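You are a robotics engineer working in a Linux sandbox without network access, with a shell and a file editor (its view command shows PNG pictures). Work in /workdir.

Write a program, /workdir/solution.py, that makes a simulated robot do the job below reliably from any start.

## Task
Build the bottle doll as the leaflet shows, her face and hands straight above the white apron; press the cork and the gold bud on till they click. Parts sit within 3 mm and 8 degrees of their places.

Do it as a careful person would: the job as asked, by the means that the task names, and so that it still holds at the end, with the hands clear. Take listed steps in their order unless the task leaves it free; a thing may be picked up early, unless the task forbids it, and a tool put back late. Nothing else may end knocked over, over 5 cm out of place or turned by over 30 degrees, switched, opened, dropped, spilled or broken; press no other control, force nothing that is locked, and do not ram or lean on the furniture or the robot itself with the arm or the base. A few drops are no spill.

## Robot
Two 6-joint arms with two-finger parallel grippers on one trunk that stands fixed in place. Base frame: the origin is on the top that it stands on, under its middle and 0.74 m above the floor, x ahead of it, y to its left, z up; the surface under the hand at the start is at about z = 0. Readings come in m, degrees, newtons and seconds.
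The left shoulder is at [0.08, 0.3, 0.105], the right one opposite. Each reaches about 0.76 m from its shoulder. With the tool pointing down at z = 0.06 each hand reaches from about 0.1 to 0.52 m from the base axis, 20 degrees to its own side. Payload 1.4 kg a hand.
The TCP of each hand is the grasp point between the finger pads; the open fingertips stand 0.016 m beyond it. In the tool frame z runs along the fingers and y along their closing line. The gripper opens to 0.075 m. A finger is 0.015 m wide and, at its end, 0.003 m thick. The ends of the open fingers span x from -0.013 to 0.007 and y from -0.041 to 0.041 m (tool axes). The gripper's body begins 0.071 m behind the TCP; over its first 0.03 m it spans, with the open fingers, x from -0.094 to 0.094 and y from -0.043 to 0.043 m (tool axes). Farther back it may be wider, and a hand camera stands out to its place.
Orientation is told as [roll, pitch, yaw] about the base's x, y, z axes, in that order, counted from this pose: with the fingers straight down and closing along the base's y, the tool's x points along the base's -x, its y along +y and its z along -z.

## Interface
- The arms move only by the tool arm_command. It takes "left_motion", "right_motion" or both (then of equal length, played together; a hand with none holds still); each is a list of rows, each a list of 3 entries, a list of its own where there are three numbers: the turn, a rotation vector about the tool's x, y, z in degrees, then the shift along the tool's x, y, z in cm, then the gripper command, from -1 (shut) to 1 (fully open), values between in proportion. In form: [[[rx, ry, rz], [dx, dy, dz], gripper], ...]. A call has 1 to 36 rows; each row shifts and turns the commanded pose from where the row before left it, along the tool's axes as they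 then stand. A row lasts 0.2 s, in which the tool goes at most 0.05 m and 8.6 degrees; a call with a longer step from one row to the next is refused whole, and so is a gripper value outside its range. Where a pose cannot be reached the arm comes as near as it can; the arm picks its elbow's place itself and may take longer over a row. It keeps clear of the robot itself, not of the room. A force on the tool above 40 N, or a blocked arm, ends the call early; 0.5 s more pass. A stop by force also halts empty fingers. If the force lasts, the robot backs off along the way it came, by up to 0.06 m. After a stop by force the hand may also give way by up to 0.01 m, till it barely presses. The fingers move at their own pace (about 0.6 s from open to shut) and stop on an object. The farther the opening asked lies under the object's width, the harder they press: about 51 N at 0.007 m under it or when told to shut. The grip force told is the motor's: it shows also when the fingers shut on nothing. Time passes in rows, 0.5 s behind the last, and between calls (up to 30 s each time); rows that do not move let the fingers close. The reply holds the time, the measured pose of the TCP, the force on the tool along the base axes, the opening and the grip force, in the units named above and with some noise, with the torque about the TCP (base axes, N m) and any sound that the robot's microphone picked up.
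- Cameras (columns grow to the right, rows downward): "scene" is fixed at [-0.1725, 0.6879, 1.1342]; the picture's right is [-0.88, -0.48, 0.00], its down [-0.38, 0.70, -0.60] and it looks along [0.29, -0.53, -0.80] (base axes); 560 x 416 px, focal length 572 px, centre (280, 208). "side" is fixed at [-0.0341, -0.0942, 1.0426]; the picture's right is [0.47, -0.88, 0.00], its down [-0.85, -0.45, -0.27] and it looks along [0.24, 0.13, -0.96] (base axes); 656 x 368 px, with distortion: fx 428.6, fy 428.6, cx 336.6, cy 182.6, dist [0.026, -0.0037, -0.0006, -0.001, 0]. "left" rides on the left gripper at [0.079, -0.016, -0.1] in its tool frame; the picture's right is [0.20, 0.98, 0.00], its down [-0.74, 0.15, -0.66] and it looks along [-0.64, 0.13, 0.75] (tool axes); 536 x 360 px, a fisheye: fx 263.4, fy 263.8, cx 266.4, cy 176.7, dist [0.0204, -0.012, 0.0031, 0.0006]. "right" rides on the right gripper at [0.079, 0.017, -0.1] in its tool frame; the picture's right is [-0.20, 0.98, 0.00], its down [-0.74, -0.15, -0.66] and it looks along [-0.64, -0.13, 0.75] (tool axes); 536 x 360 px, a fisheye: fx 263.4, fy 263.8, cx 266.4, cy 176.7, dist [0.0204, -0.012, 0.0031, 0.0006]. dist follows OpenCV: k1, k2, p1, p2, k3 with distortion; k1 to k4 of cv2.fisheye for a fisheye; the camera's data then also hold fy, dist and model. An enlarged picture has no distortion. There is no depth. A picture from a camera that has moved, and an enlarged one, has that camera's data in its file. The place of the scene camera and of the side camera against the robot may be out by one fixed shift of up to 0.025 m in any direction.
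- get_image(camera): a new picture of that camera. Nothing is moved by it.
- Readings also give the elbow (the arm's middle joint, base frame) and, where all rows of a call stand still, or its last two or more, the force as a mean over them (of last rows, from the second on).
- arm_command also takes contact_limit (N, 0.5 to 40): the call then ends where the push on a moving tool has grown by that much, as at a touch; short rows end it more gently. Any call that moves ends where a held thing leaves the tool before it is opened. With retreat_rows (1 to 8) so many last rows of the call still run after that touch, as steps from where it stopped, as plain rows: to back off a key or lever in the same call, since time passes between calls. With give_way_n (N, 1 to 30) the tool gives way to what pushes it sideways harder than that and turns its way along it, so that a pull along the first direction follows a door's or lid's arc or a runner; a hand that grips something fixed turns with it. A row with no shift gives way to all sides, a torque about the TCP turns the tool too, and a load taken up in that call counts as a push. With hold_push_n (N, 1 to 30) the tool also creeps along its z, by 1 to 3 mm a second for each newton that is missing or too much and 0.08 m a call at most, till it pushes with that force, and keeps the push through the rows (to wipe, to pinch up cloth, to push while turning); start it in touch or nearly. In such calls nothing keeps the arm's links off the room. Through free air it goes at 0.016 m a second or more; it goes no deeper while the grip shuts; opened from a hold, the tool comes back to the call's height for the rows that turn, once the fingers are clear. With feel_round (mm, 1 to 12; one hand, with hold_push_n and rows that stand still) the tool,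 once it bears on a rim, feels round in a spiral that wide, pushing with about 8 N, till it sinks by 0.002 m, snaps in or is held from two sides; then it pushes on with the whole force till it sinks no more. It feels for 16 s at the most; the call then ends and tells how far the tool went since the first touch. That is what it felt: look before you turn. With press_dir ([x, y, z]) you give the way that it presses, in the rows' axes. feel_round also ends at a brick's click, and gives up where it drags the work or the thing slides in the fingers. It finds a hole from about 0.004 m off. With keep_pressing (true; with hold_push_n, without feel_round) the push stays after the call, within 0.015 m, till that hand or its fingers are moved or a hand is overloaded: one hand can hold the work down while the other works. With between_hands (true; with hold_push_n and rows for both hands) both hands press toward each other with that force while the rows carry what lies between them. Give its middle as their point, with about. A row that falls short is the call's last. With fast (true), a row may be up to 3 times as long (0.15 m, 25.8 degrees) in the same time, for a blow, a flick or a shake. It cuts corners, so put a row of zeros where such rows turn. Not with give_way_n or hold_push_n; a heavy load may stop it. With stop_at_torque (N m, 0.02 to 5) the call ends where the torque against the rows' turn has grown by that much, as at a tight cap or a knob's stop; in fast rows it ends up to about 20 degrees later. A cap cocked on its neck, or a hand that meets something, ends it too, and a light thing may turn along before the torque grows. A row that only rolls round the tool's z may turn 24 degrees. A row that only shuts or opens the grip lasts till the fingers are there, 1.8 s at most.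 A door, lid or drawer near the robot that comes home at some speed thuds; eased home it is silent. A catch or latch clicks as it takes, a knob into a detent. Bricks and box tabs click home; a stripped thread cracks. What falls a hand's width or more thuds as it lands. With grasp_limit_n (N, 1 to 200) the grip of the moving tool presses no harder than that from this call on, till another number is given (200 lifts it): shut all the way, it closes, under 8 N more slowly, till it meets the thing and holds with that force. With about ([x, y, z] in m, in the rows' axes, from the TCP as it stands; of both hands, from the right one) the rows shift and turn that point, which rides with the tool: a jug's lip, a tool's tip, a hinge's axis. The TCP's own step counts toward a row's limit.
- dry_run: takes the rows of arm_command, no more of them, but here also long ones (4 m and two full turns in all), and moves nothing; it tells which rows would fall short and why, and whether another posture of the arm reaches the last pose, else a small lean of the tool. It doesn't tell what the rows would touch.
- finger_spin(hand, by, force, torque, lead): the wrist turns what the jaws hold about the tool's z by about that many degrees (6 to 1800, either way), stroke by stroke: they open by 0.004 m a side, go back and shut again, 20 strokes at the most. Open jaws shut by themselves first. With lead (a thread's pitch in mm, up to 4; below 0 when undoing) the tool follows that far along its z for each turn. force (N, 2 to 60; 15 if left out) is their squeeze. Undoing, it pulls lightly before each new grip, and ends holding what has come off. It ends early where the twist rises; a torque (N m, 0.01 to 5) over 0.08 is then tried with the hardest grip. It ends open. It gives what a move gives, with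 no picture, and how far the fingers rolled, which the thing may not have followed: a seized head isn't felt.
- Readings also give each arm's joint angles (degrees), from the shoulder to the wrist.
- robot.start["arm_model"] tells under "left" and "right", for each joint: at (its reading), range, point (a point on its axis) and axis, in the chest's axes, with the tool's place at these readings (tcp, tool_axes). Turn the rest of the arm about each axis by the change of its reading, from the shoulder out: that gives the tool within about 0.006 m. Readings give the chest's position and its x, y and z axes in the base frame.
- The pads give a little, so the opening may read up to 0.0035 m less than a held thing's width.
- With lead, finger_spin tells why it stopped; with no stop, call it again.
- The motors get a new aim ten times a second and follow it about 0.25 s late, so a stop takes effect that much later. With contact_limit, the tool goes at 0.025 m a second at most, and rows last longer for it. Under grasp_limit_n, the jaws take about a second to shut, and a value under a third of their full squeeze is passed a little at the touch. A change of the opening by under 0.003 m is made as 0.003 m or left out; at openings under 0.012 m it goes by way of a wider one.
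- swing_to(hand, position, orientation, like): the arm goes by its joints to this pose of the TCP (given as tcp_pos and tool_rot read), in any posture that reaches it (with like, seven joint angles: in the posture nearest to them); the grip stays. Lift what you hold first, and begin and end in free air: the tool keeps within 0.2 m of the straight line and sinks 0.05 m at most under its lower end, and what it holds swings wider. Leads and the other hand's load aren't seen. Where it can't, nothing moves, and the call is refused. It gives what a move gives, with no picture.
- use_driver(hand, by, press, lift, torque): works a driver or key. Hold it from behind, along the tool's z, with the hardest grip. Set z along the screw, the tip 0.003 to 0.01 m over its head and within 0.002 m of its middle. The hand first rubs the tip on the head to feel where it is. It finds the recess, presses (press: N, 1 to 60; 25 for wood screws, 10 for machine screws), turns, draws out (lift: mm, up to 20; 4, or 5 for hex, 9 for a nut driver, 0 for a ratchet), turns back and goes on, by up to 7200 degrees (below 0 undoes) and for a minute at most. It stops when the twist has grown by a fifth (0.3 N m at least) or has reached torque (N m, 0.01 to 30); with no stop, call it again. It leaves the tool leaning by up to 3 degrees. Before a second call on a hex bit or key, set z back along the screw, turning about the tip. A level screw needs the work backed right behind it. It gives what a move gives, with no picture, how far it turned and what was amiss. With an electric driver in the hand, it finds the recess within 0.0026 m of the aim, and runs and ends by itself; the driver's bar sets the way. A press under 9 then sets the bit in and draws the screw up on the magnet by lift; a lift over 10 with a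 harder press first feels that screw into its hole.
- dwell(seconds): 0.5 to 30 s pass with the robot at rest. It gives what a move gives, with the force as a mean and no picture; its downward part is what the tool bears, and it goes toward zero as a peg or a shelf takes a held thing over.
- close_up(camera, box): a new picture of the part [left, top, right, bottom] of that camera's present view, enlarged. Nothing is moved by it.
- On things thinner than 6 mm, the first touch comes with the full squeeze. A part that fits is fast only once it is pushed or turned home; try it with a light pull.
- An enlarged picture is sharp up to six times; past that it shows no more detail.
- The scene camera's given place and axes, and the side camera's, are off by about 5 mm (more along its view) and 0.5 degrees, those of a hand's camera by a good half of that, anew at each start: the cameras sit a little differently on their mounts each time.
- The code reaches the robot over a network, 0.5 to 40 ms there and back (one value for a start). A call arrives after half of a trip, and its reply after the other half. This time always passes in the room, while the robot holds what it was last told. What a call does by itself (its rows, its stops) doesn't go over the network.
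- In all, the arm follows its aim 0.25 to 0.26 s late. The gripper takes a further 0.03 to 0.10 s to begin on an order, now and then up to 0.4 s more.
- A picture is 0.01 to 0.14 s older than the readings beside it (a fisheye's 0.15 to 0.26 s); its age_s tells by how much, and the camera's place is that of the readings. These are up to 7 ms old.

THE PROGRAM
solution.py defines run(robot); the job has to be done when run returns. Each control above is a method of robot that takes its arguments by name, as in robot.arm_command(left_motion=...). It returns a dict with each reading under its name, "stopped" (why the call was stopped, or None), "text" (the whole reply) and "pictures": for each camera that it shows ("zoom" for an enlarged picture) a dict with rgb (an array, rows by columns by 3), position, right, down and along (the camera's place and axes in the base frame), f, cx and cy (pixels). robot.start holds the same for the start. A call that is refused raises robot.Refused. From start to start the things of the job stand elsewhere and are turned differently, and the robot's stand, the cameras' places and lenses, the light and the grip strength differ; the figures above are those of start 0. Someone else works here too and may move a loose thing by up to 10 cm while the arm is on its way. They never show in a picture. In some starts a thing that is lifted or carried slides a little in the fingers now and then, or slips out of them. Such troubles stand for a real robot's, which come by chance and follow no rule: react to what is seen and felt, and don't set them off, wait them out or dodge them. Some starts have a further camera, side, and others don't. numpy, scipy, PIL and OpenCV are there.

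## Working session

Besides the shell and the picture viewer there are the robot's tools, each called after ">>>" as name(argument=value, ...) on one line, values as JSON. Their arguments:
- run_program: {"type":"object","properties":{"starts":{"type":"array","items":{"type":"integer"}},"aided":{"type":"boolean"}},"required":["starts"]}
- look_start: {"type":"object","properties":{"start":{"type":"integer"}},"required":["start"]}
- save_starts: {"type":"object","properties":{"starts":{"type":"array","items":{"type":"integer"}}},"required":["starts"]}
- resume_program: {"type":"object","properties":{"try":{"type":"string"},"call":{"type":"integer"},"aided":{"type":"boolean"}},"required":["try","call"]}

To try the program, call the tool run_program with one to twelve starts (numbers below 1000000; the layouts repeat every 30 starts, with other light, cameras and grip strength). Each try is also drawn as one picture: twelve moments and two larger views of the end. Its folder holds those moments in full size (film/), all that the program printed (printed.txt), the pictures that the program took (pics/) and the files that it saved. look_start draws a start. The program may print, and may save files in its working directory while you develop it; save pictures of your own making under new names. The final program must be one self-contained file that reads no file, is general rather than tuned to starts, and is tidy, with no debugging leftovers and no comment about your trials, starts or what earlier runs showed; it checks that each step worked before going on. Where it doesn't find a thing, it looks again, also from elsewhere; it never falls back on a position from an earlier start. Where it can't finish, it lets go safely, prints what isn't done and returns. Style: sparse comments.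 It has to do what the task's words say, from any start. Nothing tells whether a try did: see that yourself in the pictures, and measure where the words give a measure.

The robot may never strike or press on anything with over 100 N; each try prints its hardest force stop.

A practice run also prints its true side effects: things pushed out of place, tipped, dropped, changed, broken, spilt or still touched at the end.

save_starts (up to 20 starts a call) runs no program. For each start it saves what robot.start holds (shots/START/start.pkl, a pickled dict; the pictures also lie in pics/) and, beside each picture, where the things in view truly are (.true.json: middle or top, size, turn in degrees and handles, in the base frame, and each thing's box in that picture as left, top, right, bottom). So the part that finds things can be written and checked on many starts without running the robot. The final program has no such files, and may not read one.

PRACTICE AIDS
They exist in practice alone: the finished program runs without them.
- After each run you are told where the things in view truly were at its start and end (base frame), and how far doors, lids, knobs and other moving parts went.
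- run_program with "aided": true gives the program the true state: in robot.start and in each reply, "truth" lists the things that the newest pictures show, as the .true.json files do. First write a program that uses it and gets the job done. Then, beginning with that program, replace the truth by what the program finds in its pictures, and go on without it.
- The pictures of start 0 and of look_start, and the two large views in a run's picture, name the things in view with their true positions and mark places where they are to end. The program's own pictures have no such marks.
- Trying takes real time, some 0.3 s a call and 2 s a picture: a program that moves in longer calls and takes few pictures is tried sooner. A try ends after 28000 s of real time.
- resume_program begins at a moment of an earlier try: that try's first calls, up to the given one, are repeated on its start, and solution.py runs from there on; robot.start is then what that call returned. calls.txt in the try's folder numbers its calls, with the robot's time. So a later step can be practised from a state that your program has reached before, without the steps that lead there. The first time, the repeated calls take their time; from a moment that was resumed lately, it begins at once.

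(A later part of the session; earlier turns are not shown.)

```bash
cd /workdir && sed -n 316,343p src/j_job.py && cat src/h_plan.py
```

```text
                scene.doubt_depth(side, name)
            held = scene.measure(pic, name, SLID if viewer == side else None)
            below = [scene.measure(pic, thing) for thing in dict.fromkeys([spindle, *scene.on_doll()[-1:]])]
            sure.append((held, any(below)))
        if not sure[0][0]:
            self.recognise(side, name)
        if not np.any(sure, 0)[1]:
            scene.loosen("bottle", 1.5 * NUDGED)
            raise Setback(f"the {spindle} isn't seen under the {name}")

    def guide(self, name, goal):
        """A function that gives the hand's pose for the held part at a height on its neck or stem."""
        scene = self.scene
        turn = rotz(bearing((inv(scene.spindle(name)[1]) @ goal)[:3, 0]))
        return lambda height: scene.spindle(name)[1] @ pose(turn, height * EZ) @ inv(scene.local[name])

    def thread(self, side, name, goal):
        scene, arm, part, hand_at = self.scene, self.arms[side], self.scene.kit[name], self.guide(name, goal)

        def sweep():
            return [hand_at(h) for h in np.linspace(part.entry + HOVER, part.seat, 4)] + [backed(hand_at(part.seat), STAND_OFF)]

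        for _ in range(2):
            self.watch(side, name, sweep())
            self.go(side, hand_at(part.entry + HOVER), 0 if self.watchers(side) else STAND_OFF)
            if self.watchers(side):
                break
        for height in (6, 2):


# ---------------------------------------------------------------- planning

HOVER, STAND_OFF, LIFT = 16.0, 48.0, 32.0
FRONT = -140 * DEG


@lru_cache(maxsize=None)
def grips_on(part):
    """Tool poses in the part's frame, with a cost for gripping near the edge of the pads."""
    seats = [(7 - m, 16 - m, m) for m in (10, 8, 6.5, 5.2, 4.2, 3.3)] + [(-0.5, 16 - m, m) for m in (7, 5.5, 4.4)]
    seats = np.array([s for s in seats if s[2] > (4 if part.holds[0] > 8 else 0) and s[2] > (7.5 if part.holds[0] > 22 else 0)])
    slants = np.array([0, 28, -28, 50, -50] if "black" in part.paints else [0]) * DEG
    turn, slant, lean, height, k = grid(spaced(0, 345, 15) * DEG, slants, spaced(-180, 172.5, 7.5) * DEG, part.holds, range(len(seats)))
    if "green" in part.paints:
        turn = np.where(np.sin(turn) >= 0, 1, -1) * np.pi / 2 + wrap(2 * turn + np.pi) / 4.5
    R = rotz(turn) @ rot(np.outer(slant, EX)) @ tool_rot(0, lean)
    x, z, margin = seats[k].T
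    G = pose(R, np.outer(height, EZ) - x[:, None] * R[..., 0] - z[:, None] * R[..., 2])
    return G, 4 / margin + 0.3 * np.abs(slant) + 0.004 * (height - part.holds[0])


def own_room(part, G, gap):
    """For each grip, how far the hand keeps off the part itself with the fingers that far apart."""
    X = apply(inv(G), part.shape.points)
    i, j = np.nonzero((np.abs(X[..., 1]) > gap / 2 - 4) | (X[..., 2] < -50))
    room = np.full(len(G), 4.0)
    np.minimum.at(room, i, hand_shape(round(gap)).distance(X[i, j]))
    return room


def outward(side, point):
    return bearing(point - foot_of(side))


def backed(T, distances):
    return shifted(T, -np.multiply.outer(distances, T[:3, 2]))


def cheapest(cost, most):
    order = np.argsort(cost, axis=None)[:most]
    return order[np.isfinite(cost.ravel()[order])]


class Planner:
    def __init__(self, scene):
        self.scene, self.shunned = scene, []

    def shun(self, side, T):
        self.shunned.append((side, T))

    def dislike(self, side, T):
        """A cost for hand poses like those in which something has gone wrong."""
        return sum(3 * np.exp((np.sum(T[..., :3, :3] * S[:3, :3], (-1, -2)) - 3) / 0.2 - (norm((T - S)[..., :3, 3]) / 120) ** 2)
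                   for hand, S in self.shunned if hand == side)

    def reachable(self, side, T):
        return (self.scene.slack(side, self.scene.joints_for(side, T)) > 2 * DEG).all()

    def posture_cost(self, side, T):
        q = self.scene.joints_for(side, T)
        slack = self.scene.slack(side, q)
        return np.where(slack > 3 * DEG, 4 * DEG / np.maximum(slack, 0.01) + 0.12 * (q[..., 4] ** 2 + q[..., 5] ** 2), np.inf)

    def pressing_cost(self, side, T):
        """A cost for how far the soft joints have to be bent to press down from there."""
        q = self.scene.joints_for(side, T)
        asked = pushing(q, side, -24 * EZ)
        return np.where(slack_of(asked) > 3 * DEG, 4 * DEG / np.maximum(slack_of(asked), 0.01) + 5 * np.abs(asked - q).max(-1), np.inf)

    def view(self, side, point, distance, rise, azimuth=None, skip=(), avoid=(), gap=0):
        """A hand pose whose camera sees the point from about that distance, elevation and compass direction."""
        scene = self.scene
        turn, lean, bank, across = grid(spaced(-135, 135, 15), spaced(-40, 100, 7), [-25, 0, 25], [-0.4, 0, 0.4])
        R, mount = tool_rot(outward(side, point) + turn * DEG, lean * DEG, bank * DEG), scene.local[side + " camera"]
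        rays = np.einsum("nij,nj->ni", R @ mount[:3, :3], unit(np.c_[across, -0.27 + 0 * across, 1 + 0 * across]))
        T = pose(R, point - distance * rays - R @ mount[:3, 3])
        cost = self.posture_cost(side, T) + 3 * np.abs(np.arcsin(-rays[:, 2]) - rise) + 0.6 * np.abs(across)
        cost += 0.25 * norm(scene.joints_for(side, T) - scene.joints(side)) + self.dislike(side, T)
        if azimuth is not None:
            cost += 1.5 * np.abs(wrap(bearing(rays)[:, None] - np.atleast_1d(azimuth))).min(1)
        lowest = (apply(T, hand_shape(round(gap)).V)[..., 2]).min(1)
        cost[(lowest < max(scene.floor + 22, 62)) | (T[:, 0, 3] > (470 if scene.floor else 560))] = np.inf
        balls = np.vstack([scene.thing_balls(side), *[scene.arm_balls(other(side), H) for H in avoid]])
        covers = scene.covers(side, pose(), skip, False) + [(hand_shape(round(scene.gap[other(side)])), H) for H in avoid[:1]]
        probes = point + np.array([[0, 0, 0], [8, 0, 4], [-8, 0, 4], [0, 8, 4], [0, -8, 4]])
        probes[:, 2] = np.maximum(probes[:, 2], scene.support(probes) + 2)
        for chunk in np.array_split(cheapest(cost, 900), 30):
            for i in chunk[scene.clearance(side, T[chunk], gap, balls) > 20] if len(chunk) else ():
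                eye = (T[i] @ mount)[:3, 3]
                if not any(s.blocks(apply(inv(H), [eye])[0], apply(inv(H), probes), 0).any() for s, H in covers):
                    return T[i]
        return None

    def open_grips(self, side, name):
        """The grips on a part as it lies that the arm reaches without touching the ground, with their costs."""
        scene, part = self.scene, self.scene.kit[name]
        G, cost = grips_on(part)
        T = scene.where(name)
        keep = (G[:, :3, 2] @ T[2, :3] < (0.1 if name == "cork" or T[2, 3] > 60 else -0.5)) & (G[:, :3, 0] @ T[2, :3] < 0.75)
        G, cost, H = G[keep], cost[keep], T @ G[keep]
        hand = hand_shape(round(part.width + 8))
        keep = (apply(H, hand.V)[..., 2] - hand.V_padding).min(1) > 1
        G, cost, H = G[keep], cost[keep], H[keep]
        cost = cost + self.posture_cost(side, H) + 0.5 * np.abs(H[:, 2, 1]) + self.dislike(side, H)
        keep = np.isfinite(cost)
        G, cost, H = G[keep], cost[keep], H[keep]
        keep = (scene.above_ground(apply(H, hand.V)) - hand.V_padding).min(1, initial=FAR) > 1
        G, cost = G[keep], cost[keep]
        room = np.max([own_room(part, G, part.width + extra) for extra in (8, 22)], 0)
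        keep = (own_room(part, G, part.width + 2.5) > -0.2) & (room > 2)
        return G[keep], (cost + 0.2 * (4 - room))[keep]

    def opening_for(self, side, name, H, held_at=None, extras=(22, 14, 8), least=1.0):
        """How wide the fingers can open around the part with the hand at H, or None if they can't get there."""
        scene, part = self.scene, self.scene.kit[name]
        path = backed(H, np.array([0, 12, 28, STAND_OFF]))
        G = inv(scene.where(name) if held_at is None else held_at) @ path[:1]
        if not self.reachable(side, path):
            return None
        balls = scene.thing_balls(side, [name])
        for extra in extras:
            gap = round(part.width + extra)
            if own_room(part, G, gap)[0] > 1 + least and scene.clearance(side, path, gap, balls, False).min() > least:
                return gap
        return None

    def can_pick(self, side, name, G):
        H = self.scene.where(name) @ G
        return self.reachable(side, shifted(H, LIFT * EZ)) and self.opening_for(side, name, H) is not None

    def can_put(self, side, name, goal, G, rise):
        scene, H = self.scene, goal @ G
        path = shifted(H, np.outer(np.linspace(0, rise, 6), EZ))
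        least = -3 if scene.parent[name] == side else 0.5
        if not self.reachable(side, path) or self.opening_for(side, name, H, goal, (14, 8), least) is None:
            return False
        return scene.clearance(side, path, scene.kit[name].width, scene.thing_balls(side, [name]), False).min() > least

    def best_move(self, side, name, G, cost, goals, rise):
        """The cheapest workable grip and goal; goals and cost have a row for each choice and a column for each grip."""
        H, held = goals @ G, self.scene.holder(name) == side
        cost = cost + np.maximum(*(self.posture_cost(side, shifted(H, h * EZ)) for h in (0, rise)))
        cost = cost + self.dislike(side, H)
        if self.scene.kit[name].clicks and rise != LIFT:
            cost = cost + self.pressing_cost(side, H)
        picks, tries = {}, 0
        for k in cheapest(cost, 4000):
            choice, i = divmod(k, len(G))
            if i not in picks:
                picks[i], tries = 3 * (held or self.can_pick(side, name, G[i])), tries + 1
            if picks[i] or held:
                if self.can_put(side, name, goals[choice, i], G[i], rise):
                    return cost[choice, i], G[i], goals[choice, i]
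                picks[i], tries = picks[i] - 1, tries + 1
            if tries > 250:
                break
        return None

    def grips(self, side, name):
        if self.scene.parent[name] == side:
            return inv(self.scene.local[name])[None], np.zeros(1)
        return self.open_grips(side, name)

    def onto_doll(self, side, name):
        scene, part = self.scene, self.scene.kit[name]
        G, cost = self.grips(side, name)
        level = np.abs(G[:, 2, 1]) < 0.3
        G, cost = G[level], cost[level]
        seat = scene.spindle(name)[1] @ pose(p=part.seat * EZ)
        heading = outward(side, seat[:3, 3]) - bearing(seat[:3, 0]) - (bearing(G[:, :3, 1]) - np.pi / 2)
        spins = 0 * heading[None] if part.faces else heading + spaced(-60, 60, 15)[:, None] * DEG
        if name in scene.on_doll():
            spins = 0 * heading[None] + (0 if part.faces else bearing(scene.local[name][:3, 0]))
            return self.best_move(side, name, G, cost, seat @ pose(rotz(spins)), 0)
        return self.best_move(side, name, G, cost, seat @ pose(rotz(spins)), part.entry - part.seat + HOVER)

    def room_at(self, X, skip):
        """How far each spot is from things and from steps in the ground."""
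        balls = self.scene.thing_balls(None, skip)
        balls = balls[balls[:, 2] < 100][::2]
        return np.array([(norm(balls[:, :2] - x[:2]) - balls[:, 3]).min() for x in X])

    def work_spot(self):
        """A free spot on the table that both hands reach well."""
        X = np.stack(grid(spaced(240, 480, 10), spaced(-180, 180, 10), [0.0]), -1)
        room, reach = self.room_at(X, ["bottle"]), np.maximum(*(norm((X - foot_of(s))[:, :2]) for s in SIDE))
        cost = np.abs(reach - 390) / 100 + np.maximum(300 - X[:, 0], 0) / 100 + (np.maximum(85 - room, 0) / 40) ** 2
        cost[(self.scene.support(X) > 0) | (room < 36) | (self.scene.above_ground(X + 5 * EZ) < 4)] = np.inf
        return X[cost.argmin()] if np.isfinite(cost.min()) else self.scene.where("bottle")[:3, 3]

    def bottle_move(self, side, spot):
        """Brings the bottle to the spot with its apron as nearly toward the right arm as one grip allows."""
        G, cost = self.grips(side, "bottle")
        yaws = spaced(-180, 172.5, 7.5) * DEG
        goals = np.repeat(pose(rotz(FRONT + yaws), spot)[:, None], len(G), 1)
        return self.best_move(side, "bottle", G, cost + 2.5 * np.maximum(np.abs(yaws) - 0.1, 0)[:, None], goals, LIFT)

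    def turn_spots(self, side, name):
        X = np.stack(grid(spaced(190, 440, 10), spaced(-470, 420, 10), [0.0]), -1)
        reach = norm((X - foot_of(side))[:, :2])
        X, reach = X[(reach > 200) & (reach < 400)], reach[(reach > 200) & (reach < 400)]
        X[:, 2] = self.scene.support(X)
        room = self.room_at(X, [name])
        cost = np.abs(reach - 280) / 150 + (np.maximum(80 - room, 0) / 40) ** 2 + np.maximum(np.abs(X[:, 1]) - 380, 0) / 60
        if "bottle" in self.scene.parent and name != "bottle":
            cost += np.maximum(150 - norm((X - self.scene.where("bottle")[:3, 3])[:, :2]), 0) / 40
        cost[room < self.scene.kit[name].width / 2 + 8] = np.inf
        spots = []
        while len(spots) < 3 and np.isfinite(cost.min()):
            spots.append(X[cost.argmin()])
            cost[norm(X - spots[-1]) < 70] = np.inf
        return spots

    def turn_over(self, side, name):
        """A grip, and a pose to set the part down in, that bring it nearest to standing the way it is needed."""
        scene, part = self.scene, self.scene.kit[name]
        G, grip_cost = self.grips(side, name)
        keep = np.argsort(grip_cost + np.random.default_rng(0).uniform(0, 0.5, len(G)))[:1500]
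        G, grip_cost = G[keep], grip_cost[keep]
        turn, lean, bank = grid(spaced(-120, 120, 15), spaced(-45, 52.5, 7.5), spaced(-40, 40, 8))
        hand, doll = hand_shape(round(part.width + 8)), scene.where("bottle")
        for spot in self.turn_spots(side, name) if len(G) else ():
            away = outward(side, spot)
            R = tool_rot(away + turn * DEG, lean * DEG, bank * DEG)
            low = (R[:, 2] @ hand.V.T - hand.V_padding).min(1)
            arm_cost = self.posture_cost(side, pose(R, spot + 25 * EZ)) + np.where(low < -30, np.inf, 0)
            R, low, arm_cost = (a[np.isfinite(arm_cost)] for a in (R, low, arm_cost))
            tilted = np.einsum("jab,ib->jia", R, G[:, 2, :3])
            tilt = np.arccos(np.clip(np.abs(tilted[..., 2]) if part.flips else tilted[..., 2], -1, 1))
            cost = 2 * tilt + 0.6 * np.clip(tilt - 0.25, 0, 1) * (1 - np.cos(bearing(tilted) - away))
            if part.faces:
                front = np.einsum("jab,ib->jia", R, G[:, 0, :3])
                wanted = bearing(doll[:3, 0]) + away - outward(side, doll[:3, 3])
                cost += 0.6 * np.maximum(np.abs(wrap(bearing(front) - wanted)) - 0.3, 0)
            ups, which = np.unique(R[:, 2].round(4), axis=0, return_inverse=True)
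            bottom = np.array([(H @ ups.T).min(0) for H in apply(inv(G), part.shape.points[:200])]).T[which.ravel()]
            drop = np.maximum(bottom - low[:, None] + 1.3, 0.3)
            cost += np.where(drop < 6, 0.08 * drop, np.inf) + 0.5 * grip_cost + 0.5 * arm_cost[:, None]
            best = np.argsort(cost, 0)[:4]
            columns = np.arange(len(G))
            goals = pose(R[best]) @ inv(G)
            middle = goals[..., :3, :3] @ part.centre + goals[..., :3, 3]
            goals[..., :2, 3] += spot[:2] - middle[..., :2]
            goals[..., 2, 3] += spot[2] + (drop - bottom)[best, columns]
            move = self.best_move(side, name, G, 2 * cost[best, columns], goals, LIFT)
            if move:
                return move
        return None

    def lay_down(self, side, name):
        """Some pose to let a held part go in, close over the ground."""
        scene = self.scene
        hand, held = hand_shape(round(scene.kit[name].width + 14)), scene.local[name]
        level = swing(scene.where(name)[:3, 2], EZ) @ scene.where(side)[:3, :3]
        for spot in self.turn_spots(side, name):
            for R in (rotz(outward(side, spot) - bearing(level[:, 1]) + np.pi / 2) @ level, tool_rot(outward(side, spot), 0)):
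                lowest = apply(pose(R) @ held, scene.shapes[name].points)[:, 2].min()
                H = pose(R, spot - lowest * EZ - apply(pose(R) @ held, [scene.kit[name].centre])[0] * [1, 1, 0])
                if (apply(H, hand.V)[:, 2] - hand.V_padding).min() > spot[2] - 14 and self.reachable(side, H):
                    return H @ held
        raise Setback(f"there is no place for the {name}")
```

```bash
cd /workdir && cat src/f_scene.py && cat src/g_arm.py
```

```text
BOARDS = ("left board", "right board")
LEAFLET_ROOM = Solid([np.vstack([LEAFLET.V - 6 * EX, LEAFLET.V + 120 * EX])], "white")
FAR = 30.0


def other(side):
    return "right" if side == "left" else "left"


def balls_at(X, radius):
    return np.c_[X, np.full(len(X), radius)]


def link_points(q, side):
    """Points along the forearm and wrist."""
    points = forward(q, side, True)[2]
    elbow, knuckle, wrist = (points[..., j, None, :] for j in (2, 3, 4))
    return np.concatenate([elbow + (knuckle - elbow) * np.linspace(0, 1, 7)[:, None], (knuckle + wrist) / 2, wrist], -2)


class Scene(Belief):
    """The belief with shapes: what covers what in a picture, and how much room a hand has."""

    def __init__(self, reply):
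        self.kit = make_kit()
        super().__init__(reply)
        self.shapes = {name: part.shape for name, part in self.kit.items()}
        self.shapes.update({BOARDS[0]: BOARD, BOARDS[1]: BOARD, "leaflet": LEAFLET})
        self.floor, self.ghosts = 135.0, {}

    def loosen(self, name, sigma, about=(0, 0, 0)):
        super().loosen(name, sigma * [1, 1, 1, 1, 1, not (name in self.kit and self.kit[name].round)], about)

    def doubt_depth(self, side, name):
        """Allows for what one camera sees poorly: how far off a held part is, and how it leans that way."""
        grip = inv(self.local[name])[:3, 3]
        ray = unit(grip - (inv(self.where(name)) @ self.where(side + " camera"))[:3, 3])
        self.allow(name, [np.r_[1.8 * ray, 0 * EZ], np.r_[0 * EZ, 1.5 * DEG * unit(np.cross(ray, EZ))]], grip)

    def forget(self, name):
        """Gives a thing up for lost; till it is found, the hands keep away from where the doll may reach."""
        self.ghosts.pop(name, None)
        if self.holder(name) and self.holder("bottle") and self.misfit(name)[0] < 30:
            low, high, radius = (0, 200 if self.on_doll() else 80, 105) if name == "bottle" else (80, STEM_TOP, 25)
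            self.ghosts[name] = balls_at(self.where("bottle")[:3, 3] * [1, 1, 0] + np.outer(spaced(low, high, 20), EZ), radius)
        super().forget(name)

    def figure(self, name):
        """A thing's shape together with what sits firmly on it, and the names of all that."""
        riders = [rider for rider in self.kit if self.parent.get(rider) == name and rider != "cork"]
        members = [(self.shapes[name], pose())] + [(self.shapes[rider], self.local[rider]) for rider in riders]
        return Group(members) if riders else self.shapes[name], [name] + riders

    def things(self):
        return [name for name in self.shapes if self.holder(name)]

    def holder(self, name):
        """The table or the hand that bears a thing; None if its place is unknown."""
        while name not in (*SIDE, "table", None):
            name = self.parent.get(name)
        return name

    def carried(self, side):
        return [name for name in self.things() if self.holder(name) == side]

    def centre(self, name):
        return apply(self.where(name), [self.kit[name].centre])[0]

    def on_doll(self):
        return [name for name in self.kit if self.parent.get(name) in ("bottle", "cork")]

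    def spindle(self, name):
        """The neck or stem that a part goes on, and the doll's frame as that has it."""
        if self.kit[name].entry < STEM_TOP:
            return "bottle", self.where("bottle")
        return "cork", self.where("cork") @ pose(p=-NECK_TOP * EZ)

    def misfit(self, name):
        """How far a part is beside its place and above it, and how far it is tilted and turned."""
        T = inv(self.where("bottle")) @ self.where(name)
        return norm(T[:2, 3]), T[2, 3] - self.kit[name].seat, tilt_of(T), bearing(T[:3, 0]) * self.kit[name].faces

    def turn_doubt(self, name):
        J = self.trace(name)[1][5]
        return np.sqrt(J @ self.P @ J)

    def support(self, X):
        height = np.zeros(np.shape(X)[:-1])
        for name in BOARDS:
            if name in self.parent:
                T = self.where(name)
                height[(np.abs((X - T[:3, 3]) @ T[:3, :2]) < BOARD.V.max(0)[:2]).all(-1)] = BOARD_TOP
        return height

    def above_ground(self, X):
        clear = X[..., 2] - self.floor
        for name, solid in zip(BOARDS + ("leaflet",), (BOARD, BOARD, LEAFLET_ROOM)):
            if name in self.parent:
                T = self.where(name)
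                clear = np.minimum(clear, solid.distance((X - T[:3, 3]) @ T[:3, :3]))
        return clear

    def thing_balls(self, side, skip=()):
        """Balls (x, y, z, radius) that stand for everything on the table, and for where lost things may be."""
        balls = [balls_at(np.outer(spaced(0, 600, 30), EZ), 58)]
        balls += [ghost for name, ghost in self.ghosts.items() if name not in self.parent]
        for name in self.things():
            if name in skip or self.holder(name) in SIDE and side in (None, self.holder(name)):
                continue
            shape, T = self.shapes[name], self.where(name)
            if name in self.kit:
                balls.append(balls_at(apply(T, shape.points[:int(60 + 4 * shape.radius)]), 1.0))
            else:
                edges = shape.creases[shape.creases[:, 2] > BOARD_TOP - 1, :3]
                balls.append(balls_at(apply(T, edges), 8 if name == "leaflet" else 0))
            if name == "right board":
                balls.append(balls_at(apply(T, PEGS[:-2]), 3.5))
        return np.vstack(balls)

    def arm_balls(self, side, T=None):
        T = self.where(side) if T is None else T
        gap = self.gap[side] / 2
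        hand = [[-1, y, 8, 12] for y in (gap, -gap)] + [[-10, y, -12, 20] for y in (gap, -gap)]
        hand += [[x, y, z, 30] for x, z in ((-18, -42), (-18, -72), (-50, -62), (-80, -72)) for y in (gap + 8, 0, -gap - 8)]
        hand += [[-44, 0, z, 40] for z in (-110, -150, -190)] + [[x, 0, -115, 28] for x in (0, 40, 85)]
        hand = np.array(hand, float)
        balls = np.vstack([np.c_[apply(T, hand[:, :3]), hand[:, 3]], balls_at(link_points(self.joints_for(side, T), side), 48)])
        return balls + [0, 0, 0, 8]

    def clearance(self, side, T, gap, balls, carrying=True, ground=True):
        """For each hand pose, the least distance from the ground and the balls, up to FAR."""
        hand = hand_shape(round(gap))
        corners, links = apply(T, hand.V), link_points(self.joints_for(side, T), side)
        x, y, z = np.moveaxis(corners - foot_of(side) * [1, 1, 0], -1, 0)
        own_foot = np.maximum(np.hypot(x, np.maximum(np.abs(y) - 55 * np.clip(1 - z / 130, 0, 1), 0)) - 68, z - 180)
        clear = np.minimum(own_foot.min(-1), FAR)
        if ground:
            clear = np.minimum.reduce([clear, (self.above_ground(corners) - hand.V_padding).min(-1), self.above_ground(links).min(-1) - 45])
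        coarse = np.vstack([balls[balls[:, 3] > 4], balls[balls[:, 3] <= 4][::12]])
        clear = np.minimum(clear, (norm(links[:, :, None] - coarse[:, :3]) - coarse[:, 3]).min((1, 2)) - 48)
        movers = [(hand, T)]
        for name in self.carried(side) if carrying else ():
            held = T @ inv(self.where(side)) @ self.where(name)
            clear = np.minimum(clear, self.above_ground(apply(held, self.shapes[name].points[:80])).min(-1))
            movers.append((self.shapes[name], held))
        for shape, poses in movers:
            X = apply(inv(poses), balls[:, :3])
            reach = (balls[:, 3] + FAR)[:, None]
            i, j = np.nonzero(((X > shape.V.min(0) - reach) & (X < shape.V.max(0) + reach)).all(-1))
            np.minimum.at(clear, i, shape.distance(X[i, j]) - balls[j, 3])
        return clear

    def covers(self, side, camera, skip=(), hands=True):
        back = inv(camera)
        covers = [(self.shapes[name], back @ self.where(name)) for name in self.things() if name not in skip]
        if hands:
            covers += [(hand_shape(round(self.gap[s]), s != side), back @ self.where(s)) for s in SIDE]
        return covers

    def sight(self, side, name):
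        """A thing's pose in a camera's frame, and how its twist depends on the state."""
        (camera, K), (T, J) = self.trace(side + " camera"), self.trace(name)
        M = inv(camera) @ T
        return M, J - adjoint(inv(M)) @ K

    def absorb(self, pic, name, shape, fit, gate=np.inf):
        M, J = self.sight(pic.camera, name)
        middle = fit.points[0].mean(0)
        ray = middle - inv(fit.T)[:3, 3]
        size = 1 + np.sqrt(np.mean(np.sum((fit.points[0] - middle) * fit.points[1], 1) ** 2))
        pixel = norm(ray) / pic.f[0]
        doubt = np.diag(spread(0.1 + 0.0003 * norm(ray) + 0.5 * pixel, 0.1 + 8 / shape.radius + 30 * pixel / size) ** 2)
        doubt[:3, :3] += np.outer(ray, ray) * (0.002 + (0.04 + 0.35 * pixel) / size) ** 2
        A = fit.root @ adjoint(pose(p=middle))
        miss = fit.rest - fit.root @ untwist(inv(fit.T) @ M)
        return self.update(fit.root @ J, miss, np.eye(6) + A @ doubt @ A.T, gate)

    def match(self, pic, shape, M, C, covers):
        """The best fit to the picture around pose M with covariance C."""
        X, m = shape.outline(inv(M)[:3, 3], 100)[:2]
        if not len(X):
            return Fit(M)
        J = np.c_[m, np.cross(X, m)]
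        wide = 2.5 * np.sqrt(np.percentile(np.einsum("ij,jk,ik->i", J, C, J), 92))
        middle = apply(M, [shape.middle])[0]
        fine = max(0.9, 3 * norm(middle) / pic.f[0])
        first = np.clip(wide, 1.5 * fine, max(0.3 * shape.radius if isinstance(shape, Solid) else 5, 2 * fine))
        reaches = np.r_[np.geomspace(first, fine, 2 + int(np.log(first / fine) / 0.6)), fine]
        prior = M, np.linalg.inv(np.linalg.cholesky(C))
        starts = [M]
        if wide > 1.5 * first:
            turns = np.arange(6) * np.pi / 3
            sideways = np.c_[np.cos(turns), np.sin(turns), 0 * turns] @ swing(EZ, middle).T
            starts += list(shifted(M, sideways * min(0.6 * wide, 2 * first)))
        if len(starts) > 1:
            M = max((refine(shape, pic, T, reaches[:2], covers, prior, 150) for T in starts), key=lambda f: f.score).T
        return refine(shape, pic, M, reaches, covers, prior)

    def measure(self, pic, name, moved=None):
        """Refines a thing's pose from a picture just taken; tells whether it is seen, None if its place is hidden.

        moved: how far it may have been pushed unnoticed.
        """
        side, (shape, members) = pic.camera, (self.shapes[name], [name]) if moved is None else self.figure(name)
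        covers = self.covers(side, self.where(side + " camera"), members)
        M, J = self.sight(side, name)
        A = adjoint(pose(p=shape.middle))
        C = J @ self.P @ J.T + A @ np.diag(spread(0.25, 0.4) ** 2) @ A.T
        fit, loose = self.match(pic, shape, M, C, covers), False
        if moved is not None:
            second = self.match(pic, shape, M, C + A @ np.diag(moved ** 2) @ A.T, covers)
            change = inv(M) @ second.T
            impossible = name in self.on_doll() and (self.misfit(name)[1] + change[2, 3] < -2 or tilt_of(self.where(name) @ change) > 12 * DEG)
            if second.score > 1.12 * fit.score + 0.02 and not impossible:
                fit, loose = second, True
        if name == "bottle" and fit.score > 0.25 and moved is not None:
            turn, doubt = apron_turn(pic, fit.T, covers)
            if doubt:
                DBG.note("apron", turn / DEG, doubt / DEG)  #D
                self.recast(name, pose(rotz(turn + bearing((inv(M) @ fit.T)[:3, 0]))))
                self.loosen(name, doubt * np.r_[0 * EZ, EZ])
                fit = refine(shape, pic, fit.T @ pose(rotz(turn)), [2, 1, 1], covers)
        paint = paint_score(shape, pic, fit.T, covers) if name in self.kit else 1.2 * fit.score
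        seen = fit.count >= 30 and fit.score > 0.18 and paint > 0.42
        surprise = -1  #D
        if seen:
            if loose:
                self.loosen(name, moved, shape.middle)
            surprise = self.absorb(pic, name, shape, fit, 9)
            if surprise > 9 and moved is not None:
                self.loosen(name, moved, shape.middle)
                surprise = self.absorb(pic, name, shape, fit, 9)
            seen = surprise <= 9
        DBG.measured(self, pic, name, M, fit, paint, loose, surprise, seen)  #D
        return seen if fit.count >= 30 else None

    def measure_fingers(self, pic):
        side = pic.camera
        M, J = self.sight(side, side)
        shape = hand_shape(round(self.gap[side]), False)
        fit = self.match(pic, shape, M, J @ self.P @ J.T + np.diag(spread(0.3, 0.1) ** 2), ())
        DBG.measured(self, pic, "fingers", M, fit, 1, False, -1, fit.score > 0.25)  #D
        return fit.score > 0.25 and self.absorb(pic, side, shape, fit, 6) <= 6


# ---------------------------------------------------------------- moving

FIRM, GENTLE = 200, 5


class Setback(Exception):
    """A step didn't go as planned; the job takes stock and tries again."""


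class GiveUp(Exception):
    """The job can't be finished."""


def resting_pose(side):
    return pose(tool_rot(0, 35 * DEG), [320, 385 * SIDE[side], 255])


def shortened(way, free):
    """The stops after the first that are left when every stop that can be skipped is skipped."""
    if len(way) == 1:
        return []
    last = next(i for i in range(len(way) - 1, 0, -1) if i == 1 or free(way[0], way[i]))
    return [way[last]] + shortened(way[last:], free)


def row_steps(poses):
    """Twists that lead through the poses, none longer than a row may be."""
    for A, B in zip(poses, poses[1:]):
        whole = untwist(inv(A) @ B)
        way = blend(A, B, np.linspace(0, 1, 2 + int(max(norm(whole[:3]) / 49, norm(whole[3:]) / (8.5 * DEG)))))
        yield from untwist(inv(way[:-1]) @ way[1:])


class Arm:
    """One arm. Poses given to it are true ones; aim is the reading that it is sent to while it exerts force."""

    def __init__(self, robot, scene, side):
        self.robot, self.scene, self.side = robot, scene, side
        self.aim = self.told = scene.read[side]
        self.opening, self.squeeze, self.force, self.adrift = 75.0, FIRM, np.zeros(3), False
        self.gain, self.clicked, self.sag, self.blocked = np.ones(3, np.float32), False, 0.0, []

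    @property
    def T(self):
        return self.scene.where(self.side)

    def reading_for(self, T):
        return forward(self.scene.joints_for(self.side, T), self.side)

    def commands(self, aims, forces):
        return forward(pushing(inverse(aims, self.side), self.side, forces), self.side)

    def send(self, aims, rest=0, force=None, **options):
        before, self.force = self.force, self.force if force is None else force
        told = self.commands(np.array(aims), np.linspace(before, self.force, len(aims) + 1)[1:])
        told = np.array([self.told, *told, *[told[-1]] * rest])
        rows = [[(d[3:] / DEG).tolist(), (d[:3] / 10).tolist(), self.opening / 37.5 - 1] for d in row_steps(told)]
        for first in range(0, len(rows), 36):
            try:
                reply = self.robot.arm_command(**{self.side + "_motion": rows[first:first + 36]}, **options)
            except self.robot.Refused as refusal:
                self.start_afresh(True)
                raise Setback(f"a move was refused: {refusal}")
            self.scene.note(reply)
            self.clicked |= any(sound in str(reply.get("heard")) for sound in ("click", "snap"))
            trouble = reply["stopped"] or next((key for key in reply if "out of reach" in key), None)
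            if trouble:
                self.start_afresh(True)
                raise Setback(f"the {self.side} arm stopped: {trouble}")
        self.aim, self.told = aims[-1], told[-1]

    def start_afresh(self, adrift):
        """Takes the arm to be told to stay where it is; if adrift, that is taken up again in free air."""
        self.aim, self.adrift = self.scene.read[self.side], adrift
        self.force = self.force * (not adrift)
        self.told = self.commands(self.aim, self.force)

    def exert(self, newtons):
        """Has the tool pull up, or push down, with that force where it is."""
        if newtons != self.force[2]:
            self.send([self.aim] * int(1 + abs(newtons - self.force[2]) / 3), 1, newtons * EZ)

    def bear_down(self, newtons):
        """Pushes straight down from where the tool has got to."""
        self.send([self.scene.read[self.side]] * 2, 2, -newtons * EZ)

    def can_bear(self, newtons):
        q = self.scene.joints(self.side)
        asked = pushing(q, self.side, -newtons * EZ)
        return slack_of(asked) > 0 and np.abs(asked - q).max() < 22 * DEG

    def follow(self, dense, speed, rest):
        """Runs along closely spaced aims, easing in and out."""
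        steps = untwist(inv(dense[:-1]) @ dense[1:])
        effort = np.r_[0, np.cumsum(np.maximum(norm(steps[:, :3]) / speed, norm(steps[:, 3:]) / (7.5 * DEG)) + 1e-9)]
        count = int(effort[-1]) + 1 + 2 * (effort[-1] > 1.5)
        pace = np.minimum(1, np.minimum(np.arange(1, count + 1), np.arange(count, 0, -1)) / 2.5)
        pace = pace if pace.sum() >= effort[-1] else np.ones(count)
        at = np.interp(np.cumsum(pace) / pace.sum() * effort[-1], effort, np.arange(len(dense)))
        i = np.minimum(at.astype(int), len(steps) - 1)
        self.send(dense[i] @ twist(steps[i] * (at - i)[:, None]), rest)

    def glide(self, T, speed=14, rest=1):
        self.follow(blend(self.aim, self.reading_for(T), np.linspace(0, 1, 12)), speed, rest)

    def nudge(self, T, speed=5, gain=1.0):
        """Moves the aim by as much as the hand is off T, so that friction and sag drop out."""
        lag = untwist(inv(self.scene.read[self.side]) @ self.aim)
        lag = lag / np.maximum(np.repeat(norm(lag.reshape(2, 3)), 3) / spread(8, 1.2), 1)
        step = gain * untwist(inv(self.scene.read[self.side]) @ self.reading_for(T))
        aim = self.scene.read[self.side] @ twist(step) @ twist(lag)
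        self.follow(blend(self.aim, aim, np.linspace(0, 1, 4)), speed, 1)
        if abs((self.T - T)[2, 3]) < 1.2:
            self.sag = np.clip(self.lag()[2], 0, 7)

    def lag(self):
        return (self.aim - self.scene.read[self.side])[:3, 3]

    def settle(self, T, tolerance, point=(0, 0, 0)):
        """Nudges till a point of the tool is within the tolerance (sideways, in height) of its place."""
        for _ in range(5):
            off = (apply(T, [point]) - apply(self.T, [point]))[0]
            near = norm(off[:2]) < tolerance[0] and abs(off[2]) < tolerance[1]
            if near and norm(untwist(inv(self.T) @ T)[3:]) < 0.9 * DEG or norm(self.lag()) > 7:
                break
            self.nudge(T, 3, 0.85)

    def relax(self):
        """Stops pushing on what the hand touches."""
        self.exert(0)
        self.follow(blend(self.aim, shifted(self.scene.read[self.side], self.sag * EZ), np.linspace(0, 1, 4)), 5, 1)

    def grip(self, opening, squeeze=FIRM):
        opening, options = float(np.clip(opening, 0, 75)), {"grasp_limit_n": squeeze} if squeeze != self.squeeze else {}
        if opening != self.opening or options:
            self.opening, self.squeeze = opening, squeeze
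            self.send([self.aim], 2, **options)

    def route(self, goal):
        """Joint-space waypoints to the goal that keep clear of everything, or None."""
        scene, side = self.scene, self.side
        balls = np.vstack([scene.thing_balls(side), scene.arm_balls(other(side))])
        start, end = scene.joints(side), scene.joints_for(side, goal)
        ends = np.array([self.T, goal])
        tight = scene.clearance(side, ends, scene.gap[side], balls)

        def free(a, b):
            q = a + np.outer(np.linspace(0, 1, 4 + int(np.abs(b - a).max() / (1.8 * DEG))), b - a)
            T = scene.truly(side, q)
            away = norm(T[:, None, :3, 3] - ends[:, :3, 3])
            needed = np.minimum(14, (tight - 2 + 0.12 * away).min(1))
            if any(norm(q - posture).min() < 9 * DEG for posture in self.blocked):
                return False
            return (scene.clearance(side, T, scene.gap[side], balls) >= needed).all()

        if free(start, end):
            return [end]
        rng, trees = np.random.default_rng(0), ([[start]], [[end]])
        for k in range(120):
            tree, facing = trees[k % 2], trees[1 - k % 2]
            path = tree[-1 if rng.random() < 0.5 else rng.integers(len(tree))]
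            q = path[-1] + rng.normal(0, 14 * DEG, (60, 6)) * rng.uniform(0.2, 1.2, (60, 1))
            q = q[scene.slack(side, q) > 4 * DEG]
            T = scene.truly(side, q)
            merit = scene.clearance(side, T, scene.gap[side], balls) + 0.12 * np.minimum(T[:, 2, 3], 300)
            merit -= 14 * norm(q - facing[0][0]) + 10 * norm(q - path[-1])
            step = next((q[i] for i in np.argsort(-merit)[:3] if free(path[-1], q[i])), None)
            if step is not None:
                tree.append(path + [step])
                for rest in (facing[0], facing[-1], min(facing, key=lambda branch: norm(branch[-1] - step))):
                    if free(step, rest[-1]):
                        return shortened((tree[-1] + rest[::-1])[::-1 if k % 2 else 1], free)
        return None

    def travel(self, way):
        for q in way:
            start = inverse(self.aim, self.side)
            dense = forward(start + np.outer(np.linspace(0, 1, 60), q - start), self.side)
            try:
                self.follow(dense, 30 if self.scene.carried(self.side) else 40, int(q is way[-1]))
            except Setback:
                now = self.scene.joints(self.side)
                self.blocked = self.blocked[-2:] + [now + 10 * DEG * unit(q - now)] * bool(norm(q - now) > 20 * DEG)
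                raise
        self.sag = 0.0
        if self.adrift:
            self.start_afresh(False)

    def picture(self, points=None, margin=0.0):
        """A new picture from this hand: the whole view, or enlarged around the points."""
        if points is None:
            data = self.robot.get_image(camera=self.side)["pictures"][self.side]
        else:
            whole = Picture(self.robot.start["pictures"][self.side], self.side)
            X = apply(inv(self.scene.where(self.side + " camera")), points)
            uv, pad = whole.project(X), (margin * whole.f[0] / norm(X))[:, None]
            low, high = (uv - pad).min(0), (uv + pad).max(0)
            half = int(np.clip((high - low).max() / 2, 45, whole.size.min() / 2 - 1))
            u, v = np.clip((low + high) / 2, half, whole.size - half).astype(int).tolist()
            data = self.robot.close_up(camera=self.side, box=[u - half, v - half, u + half, v + half])["pictures"]["zoom"]
        pic = Picture(data, self.side)
        pic.gain, pic.reply = self.gain, self.scene.reply
        pic.number = DBG.npic  #D
        return pic
```

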